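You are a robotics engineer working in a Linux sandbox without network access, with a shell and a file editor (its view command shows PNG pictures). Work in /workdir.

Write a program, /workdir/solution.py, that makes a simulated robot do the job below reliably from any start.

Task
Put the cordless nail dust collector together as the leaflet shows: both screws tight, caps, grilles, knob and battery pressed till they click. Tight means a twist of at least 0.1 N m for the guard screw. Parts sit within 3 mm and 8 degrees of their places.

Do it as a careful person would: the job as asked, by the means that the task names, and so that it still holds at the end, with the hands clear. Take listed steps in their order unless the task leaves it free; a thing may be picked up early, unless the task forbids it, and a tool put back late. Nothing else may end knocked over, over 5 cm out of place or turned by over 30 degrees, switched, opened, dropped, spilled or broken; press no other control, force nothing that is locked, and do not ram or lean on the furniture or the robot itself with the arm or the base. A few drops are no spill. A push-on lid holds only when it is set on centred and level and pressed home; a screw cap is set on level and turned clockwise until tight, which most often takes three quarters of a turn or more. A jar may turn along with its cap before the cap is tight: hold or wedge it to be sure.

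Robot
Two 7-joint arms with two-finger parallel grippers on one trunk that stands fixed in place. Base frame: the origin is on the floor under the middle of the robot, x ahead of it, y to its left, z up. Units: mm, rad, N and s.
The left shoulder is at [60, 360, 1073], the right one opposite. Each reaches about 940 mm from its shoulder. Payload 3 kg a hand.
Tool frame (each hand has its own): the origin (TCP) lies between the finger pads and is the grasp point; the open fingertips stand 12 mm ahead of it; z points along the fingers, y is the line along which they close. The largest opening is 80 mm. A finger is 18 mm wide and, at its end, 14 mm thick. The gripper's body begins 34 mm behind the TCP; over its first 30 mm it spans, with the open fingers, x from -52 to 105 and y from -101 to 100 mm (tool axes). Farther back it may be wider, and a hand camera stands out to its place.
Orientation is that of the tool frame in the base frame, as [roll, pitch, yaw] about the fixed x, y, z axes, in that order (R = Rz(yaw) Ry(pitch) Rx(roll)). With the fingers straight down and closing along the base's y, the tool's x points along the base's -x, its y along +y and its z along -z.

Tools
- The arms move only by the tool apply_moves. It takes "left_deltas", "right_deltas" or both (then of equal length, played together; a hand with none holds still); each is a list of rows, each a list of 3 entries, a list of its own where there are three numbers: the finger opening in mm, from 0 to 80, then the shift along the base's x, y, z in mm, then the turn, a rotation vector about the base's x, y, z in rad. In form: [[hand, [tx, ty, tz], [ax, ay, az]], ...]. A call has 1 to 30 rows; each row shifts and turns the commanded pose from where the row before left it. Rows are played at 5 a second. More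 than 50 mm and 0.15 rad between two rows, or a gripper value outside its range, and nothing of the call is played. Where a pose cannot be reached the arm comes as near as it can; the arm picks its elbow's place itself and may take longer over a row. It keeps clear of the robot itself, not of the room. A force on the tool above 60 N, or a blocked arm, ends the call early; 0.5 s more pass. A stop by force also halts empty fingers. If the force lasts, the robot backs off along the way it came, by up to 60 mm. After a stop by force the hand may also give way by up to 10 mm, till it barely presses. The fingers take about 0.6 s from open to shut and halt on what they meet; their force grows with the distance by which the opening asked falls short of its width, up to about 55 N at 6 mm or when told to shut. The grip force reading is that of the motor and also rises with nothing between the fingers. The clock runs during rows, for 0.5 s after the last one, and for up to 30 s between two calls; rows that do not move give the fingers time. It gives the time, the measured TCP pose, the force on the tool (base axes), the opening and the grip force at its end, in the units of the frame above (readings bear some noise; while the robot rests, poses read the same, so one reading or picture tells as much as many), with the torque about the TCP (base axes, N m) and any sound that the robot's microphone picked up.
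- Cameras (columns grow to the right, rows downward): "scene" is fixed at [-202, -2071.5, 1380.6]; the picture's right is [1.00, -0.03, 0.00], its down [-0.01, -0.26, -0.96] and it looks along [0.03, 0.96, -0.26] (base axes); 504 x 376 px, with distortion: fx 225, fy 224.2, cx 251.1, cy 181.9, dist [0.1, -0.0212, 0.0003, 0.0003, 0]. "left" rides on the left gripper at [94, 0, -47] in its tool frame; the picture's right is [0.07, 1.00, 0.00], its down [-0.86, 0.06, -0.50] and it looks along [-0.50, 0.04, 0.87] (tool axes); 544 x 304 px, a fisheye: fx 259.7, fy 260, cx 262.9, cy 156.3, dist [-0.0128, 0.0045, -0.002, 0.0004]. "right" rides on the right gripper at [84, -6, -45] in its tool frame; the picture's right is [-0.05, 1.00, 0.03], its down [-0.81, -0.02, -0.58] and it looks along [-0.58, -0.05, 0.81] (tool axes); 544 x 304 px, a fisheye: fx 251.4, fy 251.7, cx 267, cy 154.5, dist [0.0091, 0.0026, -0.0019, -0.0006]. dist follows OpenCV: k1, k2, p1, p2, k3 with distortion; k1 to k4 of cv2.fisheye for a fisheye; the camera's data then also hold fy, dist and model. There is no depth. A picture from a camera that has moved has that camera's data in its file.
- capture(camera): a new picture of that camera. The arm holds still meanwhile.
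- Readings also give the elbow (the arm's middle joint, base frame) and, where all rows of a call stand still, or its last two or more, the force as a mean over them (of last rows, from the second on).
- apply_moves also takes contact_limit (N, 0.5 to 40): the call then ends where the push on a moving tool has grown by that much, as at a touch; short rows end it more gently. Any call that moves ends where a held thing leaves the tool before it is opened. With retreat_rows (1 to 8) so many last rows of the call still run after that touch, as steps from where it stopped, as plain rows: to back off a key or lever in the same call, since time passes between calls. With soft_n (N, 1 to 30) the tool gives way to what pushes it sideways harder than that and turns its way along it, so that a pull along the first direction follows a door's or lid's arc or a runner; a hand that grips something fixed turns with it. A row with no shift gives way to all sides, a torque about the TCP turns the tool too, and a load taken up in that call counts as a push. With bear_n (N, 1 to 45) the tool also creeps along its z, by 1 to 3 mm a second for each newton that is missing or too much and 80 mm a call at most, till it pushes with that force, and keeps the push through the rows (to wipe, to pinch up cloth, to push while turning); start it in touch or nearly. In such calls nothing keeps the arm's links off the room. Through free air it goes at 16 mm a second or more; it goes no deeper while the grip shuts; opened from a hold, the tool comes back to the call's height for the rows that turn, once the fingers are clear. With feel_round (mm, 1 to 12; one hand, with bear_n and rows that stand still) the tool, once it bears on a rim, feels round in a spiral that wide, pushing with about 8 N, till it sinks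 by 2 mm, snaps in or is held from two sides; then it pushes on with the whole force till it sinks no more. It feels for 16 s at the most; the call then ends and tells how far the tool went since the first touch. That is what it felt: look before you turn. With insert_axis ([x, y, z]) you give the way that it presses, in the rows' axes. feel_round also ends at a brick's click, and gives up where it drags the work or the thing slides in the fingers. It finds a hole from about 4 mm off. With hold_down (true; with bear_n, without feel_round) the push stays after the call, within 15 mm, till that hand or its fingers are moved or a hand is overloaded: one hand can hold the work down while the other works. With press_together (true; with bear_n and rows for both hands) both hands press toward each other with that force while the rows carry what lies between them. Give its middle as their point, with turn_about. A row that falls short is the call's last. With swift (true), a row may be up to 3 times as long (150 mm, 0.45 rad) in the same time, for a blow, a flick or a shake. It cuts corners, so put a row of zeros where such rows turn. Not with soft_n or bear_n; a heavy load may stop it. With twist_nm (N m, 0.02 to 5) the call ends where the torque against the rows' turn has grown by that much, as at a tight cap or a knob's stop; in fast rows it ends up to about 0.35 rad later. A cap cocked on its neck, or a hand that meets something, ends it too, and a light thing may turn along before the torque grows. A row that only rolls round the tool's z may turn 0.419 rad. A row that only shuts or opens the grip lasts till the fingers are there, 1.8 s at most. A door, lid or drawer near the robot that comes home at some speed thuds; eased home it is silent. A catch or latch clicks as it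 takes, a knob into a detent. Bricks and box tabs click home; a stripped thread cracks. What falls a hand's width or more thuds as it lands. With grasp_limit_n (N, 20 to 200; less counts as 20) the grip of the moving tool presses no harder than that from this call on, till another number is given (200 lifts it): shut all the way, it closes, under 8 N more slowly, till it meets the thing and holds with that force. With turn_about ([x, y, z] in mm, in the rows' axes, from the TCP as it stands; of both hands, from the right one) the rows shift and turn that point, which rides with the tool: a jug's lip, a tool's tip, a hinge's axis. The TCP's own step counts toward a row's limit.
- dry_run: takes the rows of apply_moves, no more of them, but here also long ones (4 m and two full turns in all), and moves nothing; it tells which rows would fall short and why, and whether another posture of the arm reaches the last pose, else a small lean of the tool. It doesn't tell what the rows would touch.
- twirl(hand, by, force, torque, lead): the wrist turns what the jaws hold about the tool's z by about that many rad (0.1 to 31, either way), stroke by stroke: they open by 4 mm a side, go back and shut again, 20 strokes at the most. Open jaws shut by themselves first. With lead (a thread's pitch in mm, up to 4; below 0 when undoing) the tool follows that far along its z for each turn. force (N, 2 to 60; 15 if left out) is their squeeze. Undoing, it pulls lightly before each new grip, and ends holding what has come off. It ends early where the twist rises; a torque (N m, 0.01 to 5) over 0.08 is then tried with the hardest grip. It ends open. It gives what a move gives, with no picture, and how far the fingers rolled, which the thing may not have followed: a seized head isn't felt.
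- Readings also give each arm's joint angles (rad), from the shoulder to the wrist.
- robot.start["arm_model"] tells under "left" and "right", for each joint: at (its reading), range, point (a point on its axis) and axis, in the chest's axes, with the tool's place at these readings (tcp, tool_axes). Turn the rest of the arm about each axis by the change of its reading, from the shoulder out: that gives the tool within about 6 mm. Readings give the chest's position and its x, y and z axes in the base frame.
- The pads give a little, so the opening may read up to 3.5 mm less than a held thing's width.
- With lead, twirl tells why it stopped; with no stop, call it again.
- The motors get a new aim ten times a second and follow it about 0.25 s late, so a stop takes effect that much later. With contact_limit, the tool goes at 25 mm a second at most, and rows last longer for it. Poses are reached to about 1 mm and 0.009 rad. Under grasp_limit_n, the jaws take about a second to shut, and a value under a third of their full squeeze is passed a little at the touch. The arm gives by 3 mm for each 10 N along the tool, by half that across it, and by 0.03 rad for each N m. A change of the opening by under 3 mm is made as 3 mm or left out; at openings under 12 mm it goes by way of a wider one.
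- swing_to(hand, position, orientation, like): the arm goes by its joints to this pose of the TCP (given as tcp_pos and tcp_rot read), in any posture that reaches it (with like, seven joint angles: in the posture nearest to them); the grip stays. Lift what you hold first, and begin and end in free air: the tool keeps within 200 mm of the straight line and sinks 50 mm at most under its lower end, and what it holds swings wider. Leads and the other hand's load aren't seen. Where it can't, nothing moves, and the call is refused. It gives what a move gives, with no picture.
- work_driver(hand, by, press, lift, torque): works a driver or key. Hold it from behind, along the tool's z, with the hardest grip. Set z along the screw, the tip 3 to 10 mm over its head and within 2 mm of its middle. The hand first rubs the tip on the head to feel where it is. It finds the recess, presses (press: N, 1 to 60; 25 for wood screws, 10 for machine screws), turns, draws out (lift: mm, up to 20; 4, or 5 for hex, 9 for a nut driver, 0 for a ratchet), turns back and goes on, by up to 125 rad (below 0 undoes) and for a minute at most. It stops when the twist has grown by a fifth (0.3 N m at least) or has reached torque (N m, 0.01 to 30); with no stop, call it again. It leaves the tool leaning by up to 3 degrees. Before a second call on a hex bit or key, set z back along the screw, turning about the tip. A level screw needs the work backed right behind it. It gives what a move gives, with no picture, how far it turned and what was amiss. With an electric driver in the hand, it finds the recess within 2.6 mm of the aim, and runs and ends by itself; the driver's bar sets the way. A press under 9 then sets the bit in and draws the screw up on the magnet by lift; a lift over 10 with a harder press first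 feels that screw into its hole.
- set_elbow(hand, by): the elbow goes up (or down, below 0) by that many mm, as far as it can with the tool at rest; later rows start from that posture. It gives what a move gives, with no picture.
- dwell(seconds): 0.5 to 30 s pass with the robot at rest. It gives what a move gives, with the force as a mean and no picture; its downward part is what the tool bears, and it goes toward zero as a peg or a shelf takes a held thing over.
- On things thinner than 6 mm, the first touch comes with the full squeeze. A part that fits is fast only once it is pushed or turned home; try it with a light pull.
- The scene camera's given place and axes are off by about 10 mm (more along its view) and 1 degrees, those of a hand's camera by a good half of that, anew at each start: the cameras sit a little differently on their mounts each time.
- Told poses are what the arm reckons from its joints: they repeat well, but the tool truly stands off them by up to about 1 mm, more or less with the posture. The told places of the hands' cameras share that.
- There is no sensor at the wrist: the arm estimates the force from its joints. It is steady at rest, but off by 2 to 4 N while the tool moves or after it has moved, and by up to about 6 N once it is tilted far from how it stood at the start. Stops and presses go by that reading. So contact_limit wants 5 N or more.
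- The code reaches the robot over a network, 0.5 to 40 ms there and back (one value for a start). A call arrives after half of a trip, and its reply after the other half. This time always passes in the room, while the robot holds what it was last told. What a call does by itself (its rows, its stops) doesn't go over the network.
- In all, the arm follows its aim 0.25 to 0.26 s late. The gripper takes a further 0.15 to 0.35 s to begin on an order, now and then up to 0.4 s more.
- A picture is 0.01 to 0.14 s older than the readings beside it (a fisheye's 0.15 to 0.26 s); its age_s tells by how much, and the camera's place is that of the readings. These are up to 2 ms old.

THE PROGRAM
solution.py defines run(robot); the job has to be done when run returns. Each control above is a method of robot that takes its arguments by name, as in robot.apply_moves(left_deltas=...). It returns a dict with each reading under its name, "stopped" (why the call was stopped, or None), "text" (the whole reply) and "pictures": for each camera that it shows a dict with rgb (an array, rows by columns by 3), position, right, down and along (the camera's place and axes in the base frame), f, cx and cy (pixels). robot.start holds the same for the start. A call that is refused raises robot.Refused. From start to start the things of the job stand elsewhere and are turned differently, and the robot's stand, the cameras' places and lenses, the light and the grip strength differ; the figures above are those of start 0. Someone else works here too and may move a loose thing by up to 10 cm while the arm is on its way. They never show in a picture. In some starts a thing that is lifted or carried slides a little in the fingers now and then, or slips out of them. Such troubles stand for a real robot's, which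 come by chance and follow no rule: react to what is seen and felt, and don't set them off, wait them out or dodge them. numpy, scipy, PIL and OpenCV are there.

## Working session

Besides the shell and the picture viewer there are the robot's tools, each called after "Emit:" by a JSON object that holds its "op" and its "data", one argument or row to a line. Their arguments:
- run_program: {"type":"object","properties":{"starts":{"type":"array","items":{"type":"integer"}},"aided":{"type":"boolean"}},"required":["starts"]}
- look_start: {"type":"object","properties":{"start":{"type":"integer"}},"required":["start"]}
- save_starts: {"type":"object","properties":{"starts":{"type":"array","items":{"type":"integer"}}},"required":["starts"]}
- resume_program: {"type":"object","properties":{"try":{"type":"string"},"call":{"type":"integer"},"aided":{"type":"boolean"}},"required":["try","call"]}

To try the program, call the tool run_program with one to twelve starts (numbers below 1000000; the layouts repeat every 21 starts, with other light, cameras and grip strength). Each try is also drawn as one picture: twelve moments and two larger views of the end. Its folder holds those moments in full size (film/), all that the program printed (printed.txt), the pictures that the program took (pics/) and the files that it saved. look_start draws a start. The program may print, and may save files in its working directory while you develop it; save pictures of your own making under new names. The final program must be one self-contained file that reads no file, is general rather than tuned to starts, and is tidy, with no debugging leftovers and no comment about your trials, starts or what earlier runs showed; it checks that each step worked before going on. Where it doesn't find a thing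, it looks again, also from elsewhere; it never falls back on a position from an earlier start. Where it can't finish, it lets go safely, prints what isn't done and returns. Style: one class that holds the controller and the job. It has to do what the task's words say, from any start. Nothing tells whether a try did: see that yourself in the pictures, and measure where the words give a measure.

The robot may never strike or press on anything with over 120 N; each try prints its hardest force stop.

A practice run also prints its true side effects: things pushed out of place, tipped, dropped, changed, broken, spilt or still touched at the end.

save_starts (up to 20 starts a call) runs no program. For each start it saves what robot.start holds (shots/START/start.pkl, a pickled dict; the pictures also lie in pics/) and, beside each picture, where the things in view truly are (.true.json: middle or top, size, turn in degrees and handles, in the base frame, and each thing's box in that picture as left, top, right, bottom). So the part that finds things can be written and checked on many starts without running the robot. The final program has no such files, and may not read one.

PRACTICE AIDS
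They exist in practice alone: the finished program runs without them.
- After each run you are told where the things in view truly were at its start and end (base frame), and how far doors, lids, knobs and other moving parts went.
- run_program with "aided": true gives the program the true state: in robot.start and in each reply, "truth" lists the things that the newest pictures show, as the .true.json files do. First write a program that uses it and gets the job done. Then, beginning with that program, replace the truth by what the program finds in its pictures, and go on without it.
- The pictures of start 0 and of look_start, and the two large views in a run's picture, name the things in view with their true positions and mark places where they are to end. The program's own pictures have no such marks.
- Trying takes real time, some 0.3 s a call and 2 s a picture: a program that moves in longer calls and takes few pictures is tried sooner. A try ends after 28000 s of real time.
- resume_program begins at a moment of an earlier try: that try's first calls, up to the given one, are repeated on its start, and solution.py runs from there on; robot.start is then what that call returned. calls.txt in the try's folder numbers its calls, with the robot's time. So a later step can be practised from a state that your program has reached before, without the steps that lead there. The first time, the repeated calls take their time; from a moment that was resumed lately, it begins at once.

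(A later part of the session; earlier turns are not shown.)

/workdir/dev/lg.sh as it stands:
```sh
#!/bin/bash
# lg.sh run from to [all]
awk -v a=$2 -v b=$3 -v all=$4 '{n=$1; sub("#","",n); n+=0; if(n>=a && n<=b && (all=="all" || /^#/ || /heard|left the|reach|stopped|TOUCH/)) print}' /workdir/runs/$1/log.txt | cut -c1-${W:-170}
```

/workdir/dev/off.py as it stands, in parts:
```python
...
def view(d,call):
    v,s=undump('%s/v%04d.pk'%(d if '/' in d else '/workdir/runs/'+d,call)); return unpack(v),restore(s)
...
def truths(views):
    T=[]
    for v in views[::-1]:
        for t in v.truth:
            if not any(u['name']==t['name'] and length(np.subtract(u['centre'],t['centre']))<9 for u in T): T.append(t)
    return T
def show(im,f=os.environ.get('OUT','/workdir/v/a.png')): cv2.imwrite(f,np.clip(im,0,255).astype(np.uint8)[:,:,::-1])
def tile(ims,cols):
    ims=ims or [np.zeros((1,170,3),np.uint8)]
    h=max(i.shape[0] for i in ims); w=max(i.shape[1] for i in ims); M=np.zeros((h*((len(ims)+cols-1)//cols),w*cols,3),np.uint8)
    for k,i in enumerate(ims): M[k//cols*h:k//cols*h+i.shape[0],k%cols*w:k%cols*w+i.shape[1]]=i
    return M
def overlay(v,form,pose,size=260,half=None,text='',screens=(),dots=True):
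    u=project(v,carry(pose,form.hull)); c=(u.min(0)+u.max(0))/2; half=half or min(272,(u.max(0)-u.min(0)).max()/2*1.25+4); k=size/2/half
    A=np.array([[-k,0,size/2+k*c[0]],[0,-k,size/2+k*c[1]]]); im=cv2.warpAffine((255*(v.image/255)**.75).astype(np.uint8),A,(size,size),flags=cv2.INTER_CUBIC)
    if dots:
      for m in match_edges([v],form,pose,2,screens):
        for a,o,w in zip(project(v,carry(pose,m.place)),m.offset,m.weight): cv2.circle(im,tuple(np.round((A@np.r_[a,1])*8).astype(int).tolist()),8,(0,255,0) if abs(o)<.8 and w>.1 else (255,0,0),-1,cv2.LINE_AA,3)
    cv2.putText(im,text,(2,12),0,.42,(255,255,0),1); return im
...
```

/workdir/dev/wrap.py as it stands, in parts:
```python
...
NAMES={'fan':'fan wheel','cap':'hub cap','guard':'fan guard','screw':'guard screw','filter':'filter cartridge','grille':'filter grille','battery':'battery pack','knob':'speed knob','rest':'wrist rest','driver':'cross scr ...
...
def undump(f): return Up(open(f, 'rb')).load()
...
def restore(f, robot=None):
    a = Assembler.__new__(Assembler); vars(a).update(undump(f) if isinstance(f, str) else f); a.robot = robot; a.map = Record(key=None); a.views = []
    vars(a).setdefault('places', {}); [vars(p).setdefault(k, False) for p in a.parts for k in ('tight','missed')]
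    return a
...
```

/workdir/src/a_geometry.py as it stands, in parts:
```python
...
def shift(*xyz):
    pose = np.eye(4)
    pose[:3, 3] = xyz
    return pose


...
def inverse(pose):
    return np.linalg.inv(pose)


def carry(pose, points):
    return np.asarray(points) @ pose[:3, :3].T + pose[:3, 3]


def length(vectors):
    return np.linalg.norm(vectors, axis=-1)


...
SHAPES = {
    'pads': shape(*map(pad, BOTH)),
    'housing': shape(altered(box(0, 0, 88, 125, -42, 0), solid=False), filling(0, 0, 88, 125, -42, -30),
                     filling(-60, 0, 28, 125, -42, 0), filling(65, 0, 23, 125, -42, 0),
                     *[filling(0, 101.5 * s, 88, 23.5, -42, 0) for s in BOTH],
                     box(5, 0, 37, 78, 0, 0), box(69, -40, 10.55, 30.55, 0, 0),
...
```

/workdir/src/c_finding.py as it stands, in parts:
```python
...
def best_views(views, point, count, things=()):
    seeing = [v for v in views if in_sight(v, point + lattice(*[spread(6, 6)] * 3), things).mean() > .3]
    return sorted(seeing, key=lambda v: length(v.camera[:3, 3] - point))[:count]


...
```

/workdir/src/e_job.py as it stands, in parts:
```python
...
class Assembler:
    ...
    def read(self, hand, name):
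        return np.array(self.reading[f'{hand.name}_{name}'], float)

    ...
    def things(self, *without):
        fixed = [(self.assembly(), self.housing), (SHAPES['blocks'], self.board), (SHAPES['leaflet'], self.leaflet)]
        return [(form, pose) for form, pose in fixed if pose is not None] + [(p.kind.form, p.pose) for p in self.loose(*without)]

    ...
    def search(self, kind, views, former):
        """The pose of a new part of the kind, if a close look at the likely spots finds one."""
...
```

Emit:
{"op": "run_program", "data": {
  "starts": [28,33,36,39,41,43,44],
  "aided": true
}}

```text
start 28: the program ran to its end; ended at 1305 s after 562 calls; force stops 2, the hardest at 66 N; side effects: none; picture: runs/049_start28/film.png
truly, at the start (base frame, mm): fan guard middle [829.0, 283.0, 742.0], turned 128.0 degrees; fan wheel middle [688.0, 317.0, 739.0], turned -173.0 degrees; filter cartridge middle [838.0, -253.0, 740.0], turned -109.0 degrees; fan wheel middle [707.0, 224.0, 739.0], turned 7.0 degrees; filter cartridge middle [812.0, -385.0, 740.0], turned -34.0 degrees; wrist rest middle [552.0, 250.0, 741.0], turned 102.0 degrees; hub cap middle [599.0, -27.0, 735.0], turned -106.0 degrees; guard screw middle [587.0, -90.0, 734.0], turned 50.0 degrees; filter grille middle [813.0, -481.0, 735.0], turned -85.0 degrees; hub cap middle [702.0, 88.0, 735.0], turned 120.0 degrees; filter grille middle [692.0, -457.0, 735.0], turned -8.0 degrees; speed knob middle [641.0, -392.0, 738.0], turned 106.0 degrees; battery pack middle [584.0, -210.0, 740.0], turned -180.0 degrees; cross screwdriver middle [602.0, -369.0, 745.0], turned -90.0 degrees; dust collector housing middle [723.0, -80.0, 756.0], turned -90.0 degrees; dust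 collector board middle [718.0, -80.0, 732.0], turned -90.0 degrees
truly, at the end (base frame, mm): fan guard middle [836.0, 280.0, 742.0], turned 127.0 degrees; fan wheel middle [734.0, -108.0, 768.0], turned 16.0 degrees; filter cartridge middle [839.0, -255.0, 740.0], turned -109.0 degrees; fan wheel middle [724.0, -148.0, 770.0], turned 5.0 degrees; filter cartridge middle [812.0, -387.0, 740.0], turned -35.0 degrees; wrist rest middle [761.0, -318.0, 745.0], turned 77.0 degrees; hub cap middle [601.0, -27.0, 735.0], turned -106.0 degrees; guard screw middle [588.0, -90.0, 734.0], turned 49.0 degrees; filter grille middle [813.0, -483.0, 735.0], turned -85.0 degrees; guard screw middle [860.0, -123.0, 734.0], turned -77.0 degrees; filter grille middle [692.0, -458.0, 735.0], turned -8.0 degrees; speed knob middle [641.0, -393.0, 738.0], turned 106.0 degrees; battery pack middle [585.0, -211.0, 740.0], turned 180.0 degrees; cross screwdriver middle [601.0, -369.0, 745.0], turned -91.0 degrees
Stopped because it is not in its seat. Not done: fit fan 1
sim 1305 real 2871 cpu 530 calls 562 rss 508

start 33: the program ran to its end; ended at 3519 s after 1277 calls; force stops 0; side effects: none; picture: runs/049_start33/film.png
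truly, at the start (base frame, mm): fan guard middle [897.0, 218.0, 744.0], turned 104.0 degrees; fan wheel middle [730.0, 268.0, 741.0], turned -149.0 degrees; filter cartridge middle [807.0, -326.0, 742.0], turned -155.0 degrees; fan wheel middle [713.0, 149.0, 741.0], turned -138.0 degrees; filter cartridge middle [884.0, -413.0, 742.0], turned -175.0 degrees; wrist rest middle [632.0, 195.0, 750.0], turned 90.0 degrees; hub cap middle [594.0, -22.0, 737.0], turned -176.0 degrees; guard screw middle [597.0, -236.0, 736.0], turned -168.0 degrees; filter grille middle [832.0, -544.0, 737.0], turned 120.0 degrees; hub cap middle [587.0, 199.0, 737.0], turned -120.0 degrees; guard screw middle [697.0, -583.0, 724.0], turned 36.0 degrees; filter grille middle [746.0, -474.0, 737.0], turned -83.0 degrees; speed knob middle [594.0, -103.0, 740.0], turned -89.0 degrees; battery pack middle [714.0, -394.0, 742.0], turned -14.0 degrees; dust collector housing middle [744.0, -114.0, 758.0], turned -90.0 degrees; dust collector board middle [739.0, -114.0, 734.0], turned -90.0 degrees
truly, at the end (base frame, mm): fan guard middle [751.0, -117.0, 786.0], turned 91.0 degrees; fan wheel middle [750.0, -75.0, 753.0], turned 122.0 degrees; filter cartridge middle [810.0, -324.0, 742.0], turned -155.0 degrees; fan wheel middle [752.0, -157.0, 753.0], turned 178.0 degrees; filter cartridge middle [889.0, -411.0, 742.0], turned -174.0 degrees; wrist rest middle [632.0, 196.0, 750.0], turned 91.0 degrees; hub cap middle [752.0, -157.0, 767.0], turned 154.0 degrees; guard screw middle [750.0, -22.0, 780.0], turned 5.0 degrees; filter grille middle [660.0, -37.0, 780.0], turned 50.0 degrees; filter grille middle [752.0, -473.0, 737.0], turned -82.0 degrees; speed knob middle [629.0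, -180.0, 740.0], turned -94.0 degrees; battery pack middle [719.0, -393.0, 742.0], turned -13.0 degrees; cross screwdriver middle [629.0, -405.0, 747.0], turned -89.0 degrees
Stopped because no hand can get at it. Not done: fit cap 2
Stopped because a screw is nowhere to be seen. Not done: fit screw 2
Stopped because no hand can get at it. Not done: fit filter 1
sim 3519 real 6437 cpu 2082 calls 1277 rss 531

start 36: the program ran to its end; ended at 3170 s after 1196 calls; force stops 0; side effects: dx rest on the floor; picture: runs/049_start36/film.png
truly, at the start (base frame, mm): fan guard middle [825.0, 268.0, 734.0], turned -79.0 degrees; fan wheel middle [663.0, 389.0, 731.0], turned 34.0 degrees; filter cartridge middle [795.0, -214.0, 732.0], turned 26.0 degrees; fan wheel middle [702.0, 248.0, 731.0], turned -161.0 degrees; filter cartridge middle [915.0, -323.0, 732.0], turned 177.0 degrees; wrist rest middle [593.0, 45.0, 739.0], turned 97.0 degrees; hub cap middle [661.0, 127.0, 727.0], turned 137.0 degrees; guard screw middle [714.0, -251.0, 727.0], turned -120.0 degrees; filter grille middle [928.0, -434.0, 728.0], turned -60.0 degrees; hub cap middle [880.0, 124.0, 727.0], turned -89.0 degrees; guard screw middle [732.0, -364.0, 727.0], turned -84.0 degrees; filter grille middle [805.0, -474.0, 726.0], turned 155.0 degrees; speed knob middle [744.0, -327.0, 730.0], turned 144.0 degrees; battery pack middle [817.0, -297.0, 745.0], turned 104.0 degrees; cross screwdriver middle [678.0, -328.0, 738.0], turned -85.0 degrees; dust collector housing middle [770.0, -28.0, 749.0], turned -85.0 degrees
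truly, at the end (base frame, mm): fan guard middle [777.0, -28.0, 776.0], turned -85.0 degrees; filter cartridge middle [797.0, -215.0, 732.0], turned 26.0 degrees; filter cartridge middle [774.0, 12.0, 779.0], turned 95.0 degrees; wrist rest middle [356.0, -44.0, 7.0], turned 104.0 degrees; guard screw middle [786.0, -122.0, 771.0], turned -116.0 degrees; filter grille middle [774.0, 12.0, 788.0], turned -85.0 degrees; guard screw middle [770.0, 65.0, 771.0], turned -101.0 degrees; filter grille middle [782.0, -69.0, 780.0], turned 95.0 degrees; speed knob middle [747.0, -328.0, 730.0], turned 144.0 degrees; battery pack middle [872.0, -372.0, 745.0], turned 124.0 degrees; cross screwdriver middle [680.0, -329.0, 738.0], turned -85.0 degrees
Stopped because it is no longer there. Not done: fit filter 1
Stopped because it is no longer there. Not done: fit filter 2
Stopped because it is not in its seat. Not done: fit grille 2
sim 3170 real 6281 cpu 2027 calls 1196 rss 532

start 39: the program ran to its end; ended at 3898 s after 1523 calls; force stops 1, the hardest at 60 N; side effects: none; picture: runs/049_start39/film.png
truly, at the start (base frame, mm): fan guard middle [839.0, 240.0, 739.0], turned 74.0 degrees; fan wheel middle [715.0, 333.0, 736.0], turned 141.0 degrees; filter cartridge middle [792.0, -238.0, 737.0], turned 113.0 degrees; fan wheel middle [564.0, 14.0, 736.0], turned 104.0 degrees; filter cartridge middle [786.0, -325.0, 737.0], turned 88.0 degrees; wrist rest middle [632.0, 262.0, 746.0], turned 86.0 degrees; hub cap middle [593.0, -107.0, 732.0], turned 128.0 degrees; guard screw middle [726.0, -435.0, 732.0], turned -179.0 degrees; filter grille middle [810.0, -432.0, 733.0], turned -13.0 degrees; hub cap middle [584.0, 313.0, 732.0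], turned 154.0 degrees; filter grille middle [647.0, -455.0, 733.0], turned 10.0 degrees; speed knob middle [650.0, -343.0, 735.0], turned 99.0 degrees; battery pack middle [721.0, -377.0, 737.0], turned -76.0 degrees; cross screwdriver middle [579.0, -336.0, 743.0], turned -94.0 degrees; dust collector housing middle [720.0, -55.0, 754.0], turned -94.0 degrees; dust collector board middle [715.0, -55.0, 729.0], turned -94.0 degrees
truly, at the end (base frame, mm): fan guard middle [724.0, -56.0, 781.0], turned 86.0 degrees; fan wheel middle [727.0, -15.0, 748.0], turned 128.0 degrees; filter cartridge middle [879.0, -93.0, 737.0], turned 79.0 degrees; filter cartridge middle [727.0, -14.0, 783.0], turned 86.0 degrees; wrist rest middle [654.0, -50.0, 786.0], turned 86.0 degrees; guard screw middle [731.0, 38.0, 776.0], turned -142.0 degrees; filter grille middle [727.0, -14.0, 792.0], turned -94.0 degrees; guard screw middle [717.0, -149.0, 776.0], turned 7.0 degrees; filter grille middle [722.0, -96.0, 785.0], turned -94.0 degrees; speed knob middle [793.0, 10.0, 778.0], turned 156.0 degrees; battery pack middle [785.0, -100.0, 768.0], turned 86.0 degrees; cross screwdriver middle [579.0, -336.0, 743.0], turned -94.0 degrees
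Stopped because a filter is nowhere to be seen. Not done: fit filter 2
Stopped because it is not in its seat. Not done: fit grille 2
sim 3898 real 6756 cpu 1762 calls 1523 rss 538

start 41: the program ran to its end; ended at 2973 s after 1001 calls; force stops 0; side effects: none; picture: runs/049_start41/film.png
truly, at the start (base frame, mm): fan guard middle [846.0, 268.0, 749.0], turned -95.0 degrees; fan wheel middle [722.0, 360.0, 746.0], turned 143.0 degrees; filter cartridge middle [861.0, -244.0, 747.0], turned -84.0 degrees; fan wheel middle [672.0, 190.0, 746.0], turned 52.0 degrees; filter cartridge middle [847.0, -347.0, 747.0], turned 42.0 degrees; wrist rest middle [609.0, 49.0, 754.0], turned 86.0 degrees; hub cap middle [560.0, 42.0, 730.0], turned -137.0 degrees; filter grille middle [832.0, -479.0, 743.0], turned 142.0 degrees; hub cap middle [527.0, 236.0, 730.0], turned 84.0 degrees; guard screw middle [560.0, -35.0, 729.0], turned -146.0 degrees; filter grille middle [727.0, -453.0, 743.0], turned 162.0 degrees; speed knob middle [876.0, -121.0, 745.0], turned -24.0 degrees; battery pack middle [736.0, -344.0, 747.0], turned -78.0 degrees; dust collector housing middle [746.0, -53.0, 764.0], turned -87.0 degrees; dust collector board middle [741.0, -53.0, 739.0], turned -87.0 degrees; cross screwdriver middle [642.0, -349.0, 752.0], turned -87.0 degrees
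truly, at the end (base frame, mm): fan guard middle [751.0, -53.0, 791.0], turned -87.0 degrees; fan wheel middle [749.0, -12.0, 758.0], turned 12.0 degrees; filter cartridge middle [861.0, -244.0, 747.0], turned -84.0 degrees; filter cartridge middle [847.0, -347.0, 747.0], turned 42.0 degrees; wrist rest middle [747.0, 131.0, 754.0], turned -177.0 degrees; hub cap middle [753.0, -94.0, 772.0], turned 127.0 degrees; filter grille middle [832.0, -479.0, 743.0], turned 142.0 degrees; guard screw middle [560.0, -35.0, 729.0], turned -146.0 degrees; filter grille middle [727.0, -453.0, 743.0], turned 162.0 degrees; speed knob middle [876.0, -121.0, 745.0], turned -24.0 degrees; battery pack middle [736.0, -344.0, 747.0], turned -78.0 degrees; cross screwdriver middle [636.0, -350.0, 752.0], turned -86.0 degrees
Stopped because no hand can get at it. Not done: draw the board nearer
Stopped because no hand can get at it. Not done: fit screw 1
Stopped because no hand can get at it. Not done: fit screw 2
sim 2973 real 5352 cpu 1573 calls 1001 rss 532

start 43: the program ran to its end; ended at 978 s after 356 calls; force stops 0; side effects: none; picture: runs/049_start43/film.png
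truly, at the start (base frame, mm): fan guard middle [860.0, 271.0, 750.0], turned -123.0 degrees; fan wheel middle [556.0, 253.0, 747.0], turned 111.0 degrees; filter cartridge middle [757.0, -220.0, 748.0], turned -153.0 degrees; fan wheel middle [682.0, 238.0, 747.0], turned -47.0 degrees; filter cartridge middle [855.0, -329.0, 748.0], turned -129.0 degrees; wrist rest middle [607.0, 134.0, 755.0], turned -14.0 degrees; hub cap middle [846.0, 79.0, 743.0], turned -95.0 degrees; guard screw middle [601.0, -142.0, 742.0], turned -93.0 degrees; filter grille middle [824.0, -488.0, 742.0], turned -156.0 degrees; hub cap middle [692.0, 328.0, 743.0], turned 121.0 degrees; guard screw middle [524.0, -63.0, 730.0], turned -61.0 degrees; filter grille middle [700.0, -453.0, 744.0], turned 2.0 degrees; speed knob middle [668.0, -312.0, 746.0], turned -41.0 degrees; battery pack middle [841.0, -163.0, 748.0], turned -99.0 degrees; cross screwdriver middle [600.0, -332.0, 754.0], turned -89.0 degrees; dust collector housing middle [717.0, -41.0, 765.0], turned -89.0 degrees
truly, at the end (base frame, mm): fan guard middle [862.0, 271.0, 750.0], turned -123.0 degrees; fan wheel middle [723.0, -82.0, 759.0], turned 41.0 degrees; filter cartridge middle [758.0, -220.0, 748.0], turned -153.0 degrees; fan wheel middle [728.0, 9.0, 785.0], turned -90.0 degrees; filter cartridge middle [856.0, -329.0, 748.0], turned -129.0 degrees; wrist rest middle [609.0, 134.0, 755.0], turned -14.0 degrees; hub cap middle [848.0, 79.0, 743.0], turned -95.0 degrees; guard screw middle [603.0, -142.0, 742.0], turned -94.0 degrees; filter grille middle [825.0, -491.0, 741.0], turned -157.0 degrees; hub cap middle [694.0, 327.0, 743.0], turned 121.0 degrees; guard screw middle [753.0, 247.0, 742.0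], turned 161.0 degrees; filter grille middle [702.0, -453.0, 744.0], turned 2.0 degrees; speed knob middle [669.0, -312.0, 746.0], turned -41.0 degrees; battery pack middle [843.0, -163.0, 748.0], turned -99.0 degrees; cross screwdriver middle [602.0, -332.0, 754.0], turned -89.0 degrees
Stopped because a fan is nowhere to be seen. Not done: fit fan 2
sim 978 real 2150 cpu 577 calls 356 rss 515

start 44: the program ran to its end; ended at 3533 s after 1439 calls; force stops 0; side effects: none; picture: runs/049_start44/film.png
truly, at the start (base frame, mm): fan guard middle [912.0, 234.0, 745.0], turned 89.0 degrees; fan wheel middle [752.0, 214.0, 742.0], turned -79.0 degrees; filter cartridge middle [805.0, -314.0, 742.0], turned 156.0 degrees; fan wheel middle [593.0, 6.0, 742.0], turned -178.0 degrees; filter cartridge middle [790.0, -474.0, 742.0], turned 145.0 degrees; wrist rest middle [683.0, 131.0, 751.0], turned -172.0 degrees; hub cap middle [564.0, -121.0, 726.0], turned -45.0 degrees; filter grille middle [835.0, -567.0, 738.0], turned 40.0 degrees; hub cap middle [847.0, 227.0, 738.0], turned -51.0 degrees; guard screw middle [648.0, -272.0, 737.0], turned -160.0 degrees; filter grille middle [662.0, -511.0, 738.0], turned 46.0 degrees; speed knob middle [570.0, -257.0, 741.0], turned -154.0 degrees; battery pack middle [709.0, -409.0, 756.0], turned 40.0 degrees; cross screwdriver middle [598.0, -403.0, 748.0], turned -96.0 degrees; dust collector housing middle [747.0, -127.0, 759.0], turned -96.0 degrees; dust collector board middle [742.0, -126.0, 735.0], turned -96.0 degrees
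truly, at the end (base frame, mm): fan guard middle [754.0, -127.0, 787.0], turned 85.0 degrees; filter cartridge middle [751.0, -167.0, 788.0], turned -95.0 degrees; filter cartridge middle [758.0, -86.0, 788.0], turned 85.0 degrees; wrist rest middle [680.0, -120.0, 791.0], turned 85.0 degrees; guard screw middle [746.0, -220.0, 781.0], turned -101.0 degrees; filter grille middle [751.0, -167.0, 797.0], turned 85.0 degrees; guard screw middle [763.0, -33.0, 781.0], turned -174.0 degrees; filter grille middle [758.0, -86.0, 797.0], turned -95.0 degrees; speed knob middle [825.0, -62.0, 784.0], turned -176.0 degrees; battery pack middle [936.0, -166.0, 731.0], turned 175.0 degrees; cross screwdriver middle [603.0, -405.0, 748.0], turned -94.0 degrees
Stopped because it stands proud. Not done: fit filter 1
Stopped because no hand can get at it. Not done: fit battery 1
sim 3533 real 7071 cpu 1929 calls 1439 rss 524
```

```bash
cd /workdir; for f in runs/049*/log.txt; do echo $f; grep "DROP\|SETBACK\|=====" $f | grep -v "slipped out" | sed 's/SETBACK //; s/  */ /g; s/no hand can get at it/NOHAND/; s/is nowhere to be seen/UNSEEN/; s/it is no longer there/GONE/; s/it is not in its seat/NOTSEAT/; s/\.[0-9]*\([] ]\)/\1/g' | awk '/=====/{if(s!="")print "  " t ":" s; t=$3 $4 $5; s=""; next}{s=s " " $0} END{if(s!="")print "  " t ":" s}'; done | cut -c1-250
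```

```text
runs/049_start28/log.txt
  fitfan1: #92 DROP fan 19 22 [ 4 -40 46] #129 GONE #238 it does not go in #343 it does not go in #413 NOTSEAT
  pushtheboard: #428 the board does not slide #497 the board does not slide
runs/049_start33/log.txt
  fitfan1: #78 DROP fan 12 20 [-0 16 39]
  fitfan2: #149 DROP fan 17 22 [ 4 41 45]
  fitcap1: #222 DROP cap 7 16 [-57 -15 29]
  fitcap2: #301 DROP cap 23 26 [ 5 41 38] #347 NOHAND #399 the grip missed #458 NOHAND #514 NOHAND
  fitguard1: #525 DROP guard 1 25 [119 314 10]
  fitscrew1: #602 DROP screw 36 42 [-0 98 46] #656 DROP screw 4 27 [ -0 137 29]
  fitscrew2: #745 DROP grille 27 37 [-50 120 46] #789 DROP screw 7 24 [ 27 -284 9] #853 a screw UNSEEN #916 a screw UNSEEN #979 a screw UNSEEN
  fitfilter1: #983 NOHAND #1053 NOHAND #1121 NOHAND #1189 NOHAND #1257 NOHAND
runs/049_start36/log.txt
  fitfan1: #78 DROP fan 3 24 [-70 211 37]
  fitfan2: #136 DROP fan 15 24 [ -8 117 41]
  fitcap1: #195 DROP cap 15 22 [-27 -35 30]
  fitcap2: #272 DROP cap 5 15 [ 40 154 28]
  fitguard1: #339 DROP guard 8 20 [ 40 126 44]
  fitscrew1: #421 DROP screw 30 33 [-111 166 -1] #462 DROP screw 16 24 [ 1 122 39 ]
  fitscrew2: #549 DROP screw 14 24 [ 12 -330 30] #626 DROP screw 14 29 [ -30 -340 -0]
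  fitfilter1: #682 DROP filter 22 25 [ 5 41 63] #710 GONE #738 GONE #764 GONE #790 GONE
  fitfilter2: #794 GONE #848 DROP battery 1 7 [ 46 -297 27] #876 GONE #906 GONE #932 GONE
  fitgrille1: #943 DROP grille 28 31 [ 4 41 72]
  fitgrille2: #1067 NOTSEAT #1094 NOTSEAT #1143 NOTSEAT #1174 NOTSEAT
runs/049_start39/log.txt
  fitfan1: #55 DROP fan 8 18 [-54 -5 35]
  fitfan2: #128 DROP fan 9 22 [-12 194 37]
  fitcap1: #187 DROP cap 3 17 [-108 -56 29]
  fitcap2: #261 DROP cap 2 28 [-123 344 20]
  fitguard1: #342 DROP guard 15 20 [ 4 0 61]
  fitscrew1: #411 DROP screw 8 39 [ -74 -224 9] #457 DROP screw 13 32 [-119 -55 27]
  fitscrew2: #545 DROP screw 22 31 [ -53 -353 0] #582 DROP screw 9 46 [ -16 -262 6]
  fitfilter1: #651 DROP filter 10 17 [39 4 60]
  fitfilter2: #724 a filter UNSEEN #767 a filter UNSEEN #808 a filter UNSEEN #849 a filter UNSEEN #890 a filter UNSEEN
  fitgrille1: #900 DROP grille 6 34 [ 26 -275 8]
  fitgrille2: #988 DROP grille 11 17 [ 11 -61 61] #1063 NOTSEAT #1112 NOTSEAT #1162 NOTSEAT #1209 NOTSEAT
  fitbattery1: #1219 DROP battery 16 23 [ 56 -265 35]
  fitknob1: #1325 DROP knob 24 33 [90 7 55] #1375 it lay out of reach
  fitrest1: #1444 DROP rest 11 26 [-110 132 41]
runs/049_start41/log.txt
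  drawtheboard: #96 NOHAND #131 NOHAND #166 NOHAND #201 NOHAND #236 NOHAND
  fitfan1: #248 DROP fan 13 25 [-111 22 41]
  fitfan2: #311 DROP fan 8 22 [ 1 227 27]
  fitcap1: #371 DROP cap 5 20 [ -75 -219 20]
  fitcap2: #446 DROP cap 17 29 [ -97 -356 9] #490 the fingers met something
  fitguard1: #568 DROP guard 2 22 [ 83 278 35]
  fitscrew1: #640 NOHAND #685 NOHAND #728 NOHAND #771 NOHAND #814 NOHAND
  fitscrew2: #826 NOHAND #871 NOHAND #914 NOHAND #957 NOHAND #1000 NOHAND
runs/049_start43/log.txt
  fitfan1: #93 DROP fan 15 22 [11 4 36] #137 GONE
  fitfan2: #192 a fan UNSEEN #227 a fan UNSEEN #263 a fan UNSEEN #301 a fan UNSEEN #337 a fan UNSEEN
runs/049_start44/log.txt
  fitfan1: #88 DROP fan 6 20 [-91 47 35]
  fitfan2: #147 DROP fan 1 21 [-12 315 28]
  fitcap1: #206 DROP cap 16 21 [ 4 -41 38]
  fitcap2: #290 DROP cap 9 20 [ 27 162 29]
  fitguard1: #364 DROP guard 1 24 [107 345 9]
  fitscrew1: #428 DROP screw 6 35 [ 66 -250 9] #522 DROP screw 10 25 [-121 63 26]
  fitscrew2: #588 DROP filter 20 36 [73 73 46] #632 DROP screw 1 26 [ 63 -276 1]
  fitfilter1: #708 DROP filter 5 14 [37 37 61] #778 it stands proud #819 it stands proud #862 it stands proud #905 it stands proud
  fitfilter2: #916 DROP filter 1 18 [ 76 -183 33 ]
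  fitgrille1: #997 DROP grille 2 31 [ -20 -352 36]
  fitgrille2: #1075 DROP grille 17 26 [ 15 -130 56]
  fitbattery1: #1148 DROP battery 15 20 [ 69 -40 72] #1174 NOHAND #1203 NOHAND #1232 NOHAND #1259 NOHAND
  fitknob1: #1269 DROP knob 2 25 [ -96 -152 30]
  fitrest1: #1326 DROP rest 13 20 [-61 23 69] #1358 it has slid in the fingers
```

```bash
cd /workdir
cat > dev/t44.py <<'E'
exec(open('/workdir/dev/off.py').read())
for f in sorted(glob.glob('runs/04[0-8]*/log.txt')+glob.glob('runs/05*/log.txt')):
    L=open(f).read().split('\n'); d=os.path.dirname(f)
    for i,l in enumerate(L):
        if '=====' in l: task=l.split('===== ')[1]
        if 'left the tool' in l:
            n=int(l.split()[0]); v=max(c for c in (int(x[-7:-3]) for x in glob.glob(d+'/v*.pk')) if c<n); a=restore(undump('%s/v%04d.pk'%(d,v))[1])
            p=np.array(re.search(r'\[([^]]*)\]',l)[1].split(),float)
            print(d[5:],n,task,carry(inverse(a.housing),p).round(),l.split()[2],re.search(r'row \d+',l)[0])
E
python3 dev/t44.py
```

```text
042_start2 603 fit grille 2 [ 110. -388.   24.] n27 row 6
043_start14 381 fit filter 1 [  84. -191.   33.] n20 row 4
043_start14 448 fit filter 2 [  75. -206.   25.] n20 row 8
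043_start14 480 fit filter 2 [  86. -170.   38.] n17 row 7
043_start8 165 fit cap 2 [-43. 273.   3.] n21 row 6
043_start9 156 fit guard 1 [ 75. 254.  37.] n21 row 4
043_start9 582 fit battery 1 [  -2. -340.   33.] n18 row 11
045_start19 54 draw the board nearer [-167.  211.    2.] n3 row 3
045_start3 584 fit grille 2 [  22. -147.   53.] n30 row 25
046_start13 637 fit battery 1 [ -21. -342.    2.] n30 row 26
046_start13 668 fit battery 1 [  22. -318.   -1.] n3 row 3
046_start14 508 fit grille 1 [  80. -400.   -1.] n30 row 1
046_start18 543 fit grille 1 [  64. -172.   34.] n30 row 16
046_start18 631 fit battery 1 [  53. -270.   38.] n24 row 19
046_start42 416 tighten the screws [-109. -211.   64.] n21 row 6
047_start22 609 fit grille 1 [  24. -124.   53.] n30 row 20
047_start24 196 fit screw 1 [ 49. 210.  -2.] n30 row 21
047_start24 602 fit grille 2 [ 12. -82.  62.] n30 row 29
047_start28 55 draw the board nearer [-91. 259.  15.] n30 row 9
047_start28 593 fit grille 1 [ 58. -38.  55.] n30 row 22
047_start28 691 fit battery 1 [  42. -269.    1.] n22 row 17
048_start28 599 fit grille 1 [ -36. -323.   22.] n29 row 7
048_start36 183 fit screw 1 [ -88. -182.   20.] n30 row 5
048_start36 333 fit screw 2 [  18. -354.   -3.] n30 row 23
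```

```bash
cd /workdir && W=200 dev/lg.sh 049_start41 34 131 | grep -v "find \|housing" | cut -c1-200 | head -50; grep -h "inspect.*screw\|#.* draw \|plan " runs/043_start20/log.txt | head -12 | cut -c1-180
```

```text
  34 l n8 t78/110 [679.5  33.  791.1] F [-1.  0.  0.] M0.04 w0.0/24 conta=6 TOUCH7
#34 leaflet [198.9 -66.9 -49.7]
#40 inspect 1.03 screw@[868. -33. 741.] err[-0.1  0.4  0.3] t74/74
#44 inspect 0.96 screw@[561. -35. 729.] err[0.9 0.4 0.3] t74/74
#44 ===== draw the board nearer
#44 draw 110 [ 95.  108.9 107.6  64.8  62.3  62.2  28.7  29.9] cap cap screw
#48 inspect 0.84 cap@[560.  42. 730.] err[-0.2 -0.4  0. ] t0/0
#48 plan cap 7.26 right 6 [ -82. -330.  -42.] <[556.  42. 742.] [  0. -32.] -179> <[ 686. -389.  754.] [14. 29.] -27>
#50 pick cap right <[556.  42. 742.] [  0. -32.] -179> 0.74 29 [-0.   0.4 -0.1] cap@[560.  42. 730.] err[-0.2 -0.4  0.3] t0/0
  51 r n7 t156/445 [556.2  42.1 743.5] F [ 1. -0. -1.] M0.10 w24.6/0 conta=8 TOUCH7
#64 inspect 0.80 cap@[527. 236. 731.] err[ 0.2 -0.3  1. ] t180/180
#64 plan cap 16.85 right 22 [-138. -406.  -31.] <[521. 238. 742.] [-15. -41.] 160> <[ 633. -463.  757.] [-23.  12.] -117>
#67 pick cap right <[521. 238. 742.] [-15. -41.] 160> 0.70 28 [-0.3  0.   0.1] cap@[527. 236. 730.] err[ 0.2 -0.3  0.3] t180/180
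#81 inspect 0.64 screw@[561. -35. 729.] err[ 0.9 -0.4  0.2] t74/74
#81 plan screw inf left 0 direct <[573. -45. 734.] [46. 58.] -48> <[746.  41. 803.] [-0. -0.] -77>
#81 plan screw inf left 0 direct <[573. -45. 734.] [46. 58.] -48> <[746.  41. 803.] [-0. -0.] -77>
#81 plan screw inf left 0 direct <[573. -45. 734.] [46. 58.] -48> <[746.  41. 803.] [-0. -0.] -77>
#81 plan screw inf left 0 direct <[573. -45. 734.] [46. 58.] -48> <[746.  41. 803.] [-0. -0.] -77>
#85 inspect 0.94 rest@[610.  49. 754.] err[ 1.   0.1 -0. ] t4/0
#85 plan rest 6.99 left 6 [ 10. 184. -42.] <[609.  29. 765.] [0. 0.] -94> <[766. 132. 765.] [ 0. -0.] 3>
#87 pick rest left <[609.  29. 765.] [0. 0.] -94> 0.91 37 [-0.7  0.   0.3] rest@[610.  49. 754.] err[ 1.   0.1 -0.2] t0/0
#96 plan screw inf left 0 direct <[573. -45. 734.] [46. 58.] -48> <[746.  41. 803.] [-0. -0.] -77>
#96 SETBACK no hand can get at it
#117 board board@[741.3 -53.8 739.3] t0
#121 inspect 1.08 screw@[868. -33. 741.] err[-0.1 -0.   0.3] t74/74
#127 inspect 0.61 screw@[561. -35. 729.] err[ 0.9 -0.4  0.2] t74/74
#127 draw 110 [ 95.  101.   99.6  56.8  54.4  54.2  20.7  21.9] screw
#131 inspect 0.64 screw@[560. -35. 729.] err[ 0.5 -0.4  0.3] t74/74
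#131 plan screw inf left 0 direct <[573. -45. 734.] [45. 59.] -37> <[746.  41. 803.] [-0. -0.] -77>
#131 plan screw inf left 0 direct <[573. -45. 734.] [45. 59.] -37> <[746.  41. 803.] [-0. -0.] -77>
#131 plan screw inf left 0 direct <[573. -45. 734.] [45. 59.] -37> <[746.  41. 803.] [-0. -0.] -77>
#131 plan screw inf left 0 direct <[573. -45. 734.] [45. 59.] -37> <[746.  41. 803.] [-0. -0.] -77>
#131 SETBACK no hand can get at it
#40 inspect 0.81 screw@[866. -33. 740.] err[-0.5  0.1 -0.7] t74/74
#44 inspect 0.67 screw@[553. -34. 728.] err[-0.1 -0.3 -0.8] t74/74
#44 ===== draw the board nearer
#44 draw 110 [ 94.9 108.9 107.5  64.7  62.3  62.2  28.5  29.8] cap cap screw
#48 plan cap 7.73 right 8 [ -81. -328.  -41.] <[553.  42. 741.] [ -0. -44.] 180> <[ 687. -387.  755.] [15. 30.] -27>
#64 plan cap 16.87 right 22 [-138. -406.  -31.] <[530. 244. 741.] [ -6. -44.] 172> <[ 634. -463.  756.] [-23.  12.] -117>
#81 inspect 0.66 screw@[553. -35. 728.] err[-0.1 -0.7 -0.8] t74/74
#81 plan screw 10.78 left 10 [ 16. 320. -40.] <[556. -36. 737.] [-0. -0.] 14> <[736. 262. 749.] [-0.  0.] -117>
#103 plan fan 0.60 left 0 direct <[612. 352. 758.] [ 0. -0.] -40> <[ 646. -101.  770.] [-0. -0.] -76>
#103 plan fan 0.60 right 1 direct <[563. 182. 758.] [ 0. -0.] 99> <[ 646. -101.  770.] [-0.  0.] 54>
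#108 plan fan 0.60 left 0 direct <[566. 183. 758.] [-0.  0.] -72> <[ 646. -101.  770.] [-0. -0.] -76>
#126 plan fan 0.00 left 0 direct <[616. 353. 758.] [-0.  0.] -38> <[640. -18. 770.] [-0. -0.] -46>
```

```bash
cd /workdir && W=170 dev/lg.sh 049_start28 92 175 | grep "fan\|SETB" | head -20; echo; W=170 dev/lg.sh 049_start43 93 227 | grep "fan\|SETB" | head -30; cat dev/t25.py; cat > dev/t45.py <<'E'
"""zoom on where a thing truly is: run:kind:from:to[:index] -> the nearest views in that range"""
exec(open('/workdir/dev/off.py').read())
ims=[]
for s in sys.argv[1:]:
    d,k,a0,a1,*xy=s.split(':'); V=[view(d,c) for c in sorted(int(x[-7:-3]) for x in glob.glob('runs/%s/v*.pk'%d)) if int(a0)<=c<=int(a1)]
    a=V[-1][1]; V=[v for v,_ in V]; p=carry(a.housing,(float(xy[0]),float(xy[1]),0))
    T=[t for t in truths(V) if t['name']==NAMES[k]]; t=min(T,key=lambda t:length(p-t['centre'])) if T else dict(centre=p,tilt=-1); c=np.array(t['centre'],float)
    if len(xy)>2: c=p
    print(s,[(carry(inverse(a.housing),t['centre']).round().tolist(),t['tilt']) for t in T])
    for v in best_views(V,c+10*Z,3,a.things()[:1]): ims.append(overlay(v,SHAPES[k],shift(*c-SHAPES[k].middle),250,max(70,2.8*SHAPES[k].radius),'%s %d'%(d,v.call),dots=False))
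show(tile(ims,6))
E
python3 dev/t45.py 049_start28:fan:93:129:4:-40 049_start43:fan:94:137:4:0 049_start33:cap:302:347:5:41 049_start36:filter:683:710:5:41 049_start39:filter:652:724:160:0 049_start44:filter:709:778:5:41 049_start44:battery:1149:1174:180:-40 049_start33:screw:790:853:27:-284
```

```text
#92 DROP fan 19 22 [  4.6 -40.4  46.9]
#92 SETBACK it slipped out of the fingers
#113 find fan 0.69 0.69 0 fan@[622. 317. 738.] err[-0.5  0.  -0.9] t2/0
#113 find fan 0 fan@[ 659. -121.  780.] err[-9.8  5.8 11.1] t0/51
#117 inspect 0.44 fan@[ 670. -127.  769.] err[ 1.5 -0.  -0. ] t43/51
#125 plan fan inf left 0 direct <[622. 317. 752.] [0. 0.] -56> <[ 659. -121.  764.] [-0. -0.] -0>
#125 plan fan inf left 0 direct <[ 677. -132.  778.] [25. 35.] 1> <[ 659. -121.  764.] [-0.  0.] -130>
#129 inspect 0.36 fan@[ 672. -127.  764.] err[ 3.5  0.5 -4.7] t24/51
#129 SETBACK it is no longer there
#150 find fan 0.71 0.69 0 fan@[621. 317. 738.] err[-0.6 -0.  -1. ] t2/0
#150 find fan 0 fan@[ 670. -127.  778.] err[ 1.5 -0.   9. ] t0/51
#155 inspect 0.33 fan@[ 672. -127.  763.] err[ 3.4  0.1 -5.9] t22/51
#168 inspect 0.66 fan@[622. 317. 739.] err[-0.4  0.2 -0.3] t1/0
#168 plan fan 0.69 left 1 direct <[622. 317. 752.] [0. 0.] -34> <[ 659. -121.  764.] [ 0. -0.] -130>
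#170 pick fan left <[622. 317. 752.] [0. 0.] -34> 0.69 93 [ 0.2  0.  -0. ] fan@[622. 317. 739.] err[-0.4  0.2  0.1] t0/0

#93 DROP fan 15 22 [11.2  4.3 36.3]
#93 SETBACK it slipped out of the fingers
#114 find fan 0.69 0.69 0 fan@[467. 251. 747.] err[-0.3 -0.9  0.5] t3/0
#114 find fan 0 fan@[640. -37. 765.] err[  3.1 -45.3 -20.3] t0/32
#118 inspect 0.19 fan@[645. -18. 790.] err[  8.  -25.7   5.2] t1/32
#123 inspect 0.55 fan@[637.   7. 786.] err[-0.1 -1.   0.7] t28/32
#133 plan fan 0.00 right 0 direct <[467. 251. 760.] [0. 0.] 108> <[634. -83. 772.] [ 0. -0.] 41>
#133 plan fan 0.27 left 0 direct <[633.   2. 797.] [ 22. -18.] -128> <[634. -83. 772.] [-0.  0.] -129>
#137 inspect 0.31 fan@[637.   7. 788.] err[ 0.3 -0.5  2.9] t15/32
#137 SETBACK it is no longer there
#158 find fan 0.71 0.71 0 fan@[467. 251. 748.] err[-0.4 -1.1  0.7] t2/0
#158 find fan 0 fan@[637.   7. 795.] err[-0.1 -1.   9.7] t0/32
#163 inspect 0.29 fan@[637.   5. 788.] err[-0.1 -3.3  3.1] t19/32
#177 inspect 0.67 fan@[466. 251. 748.] err[-0.6 -0.9  1. ] t1/0
#177 plan fan 0.00 right 0 direct <[466. 251. 760.] [0. 0.] 110> <[634. -83. 772.] [ 0. -0.] 41>
#180 pick fan right <[466. 251. 760.] [0. 0.] 110> 0.73 90 [ 0.8  0.6 -0.1] fan@[466. 251. 748.] err[-0.6 -0.9  0.7] t0/0
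#185 held 0.71 78 [-0.7  0.  -0.1] [-0.3 -0.3 -0. ] fan@[634. -83. 814.] err[ 0.  -0.2  0.6] t0/0
#187 held 0.72 156 [ 0.2 -0.1 -0.1] [0.1 0.1 0. ] fan@[634. -83. 789.] err[-0.1 -0.4  0.2] t0/0
#192 seated 0.60 56 [-0.3 -1.2  0.6  0.5 -0.  -0. ] fan@[634. -83. 759.] err[-0.2 -0.2 -0.1] t0/0
#192 ===== fit fan 2
#192 SETBACK a fan is nowhere to be seen
#213 find fan
#217 inspect 0.31 fan@[636.   6. 780.] err[-0.8 -2.  -5. ] t25/32
#227 SETBACK a fan is nowhere to be seen
exec(open('/workdir/dev/off.py').read())
d=sys.argv[1]; ims=[]
for c in sys.argv[2:]:
    v,a=view(d,int(c)); im=(255*(v.image/255)**.75).astype(np.uint8)[::-1,::-1].copy(); cv2.putText(im,c,(2,14),0,.5,(255,255,0),1); ims.append(im)
show(tile(ims,min(3,len(ims))))
049_start28:fan:93:129:4:-40 [([-34.0, 397.0, -33.0], 0), ([15.0, -47.0, -3.0], 51)]
049_start43:fan:94:137:4:0 [([-157.0, 297.0, -34.0], 0), ([9.0, 50.0, 4.0], 32)]
049_start33:cap:302:347:5:41 [([5.0, -42.0, -7.0], 0), ([4.0, 64.0, -22.0], 153)]
049_start36:filter:683:710:5:41 [([8.0, -187.0, -33.0], 0), ([5.0, 40.0, 15.0], 4)]
049_start39:filter:652:724:160:0 [([118.0, -34.0, -8.0], 90), ([5.0, 41.0, 14.0], 1), ([5.0, 41.0, 24.0], 2), ([5.0, 41.0, 50.0], 0), ([86.0, -264.0, -33.0], 0)]
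049_start44:filter:709:778:5:41 [([78.0, -181.0, -33.0], 0), ([6.0, 44.0, 17.0], 8), ([6.0, 41.0, 54.0], 15), ([5.0, 38.0, 65.0], 40), ([112.0, 67.0, -18.0], 52)]
049_start44:battery:1149:1174:180:-40 [([199.0, -17.0, -44.0], 90)]
049_start33:screw:790:853:27:-284 [([4.0, 95.0, 6.0], 0), ([28.0, -341.0, -35.0], 0)]
```

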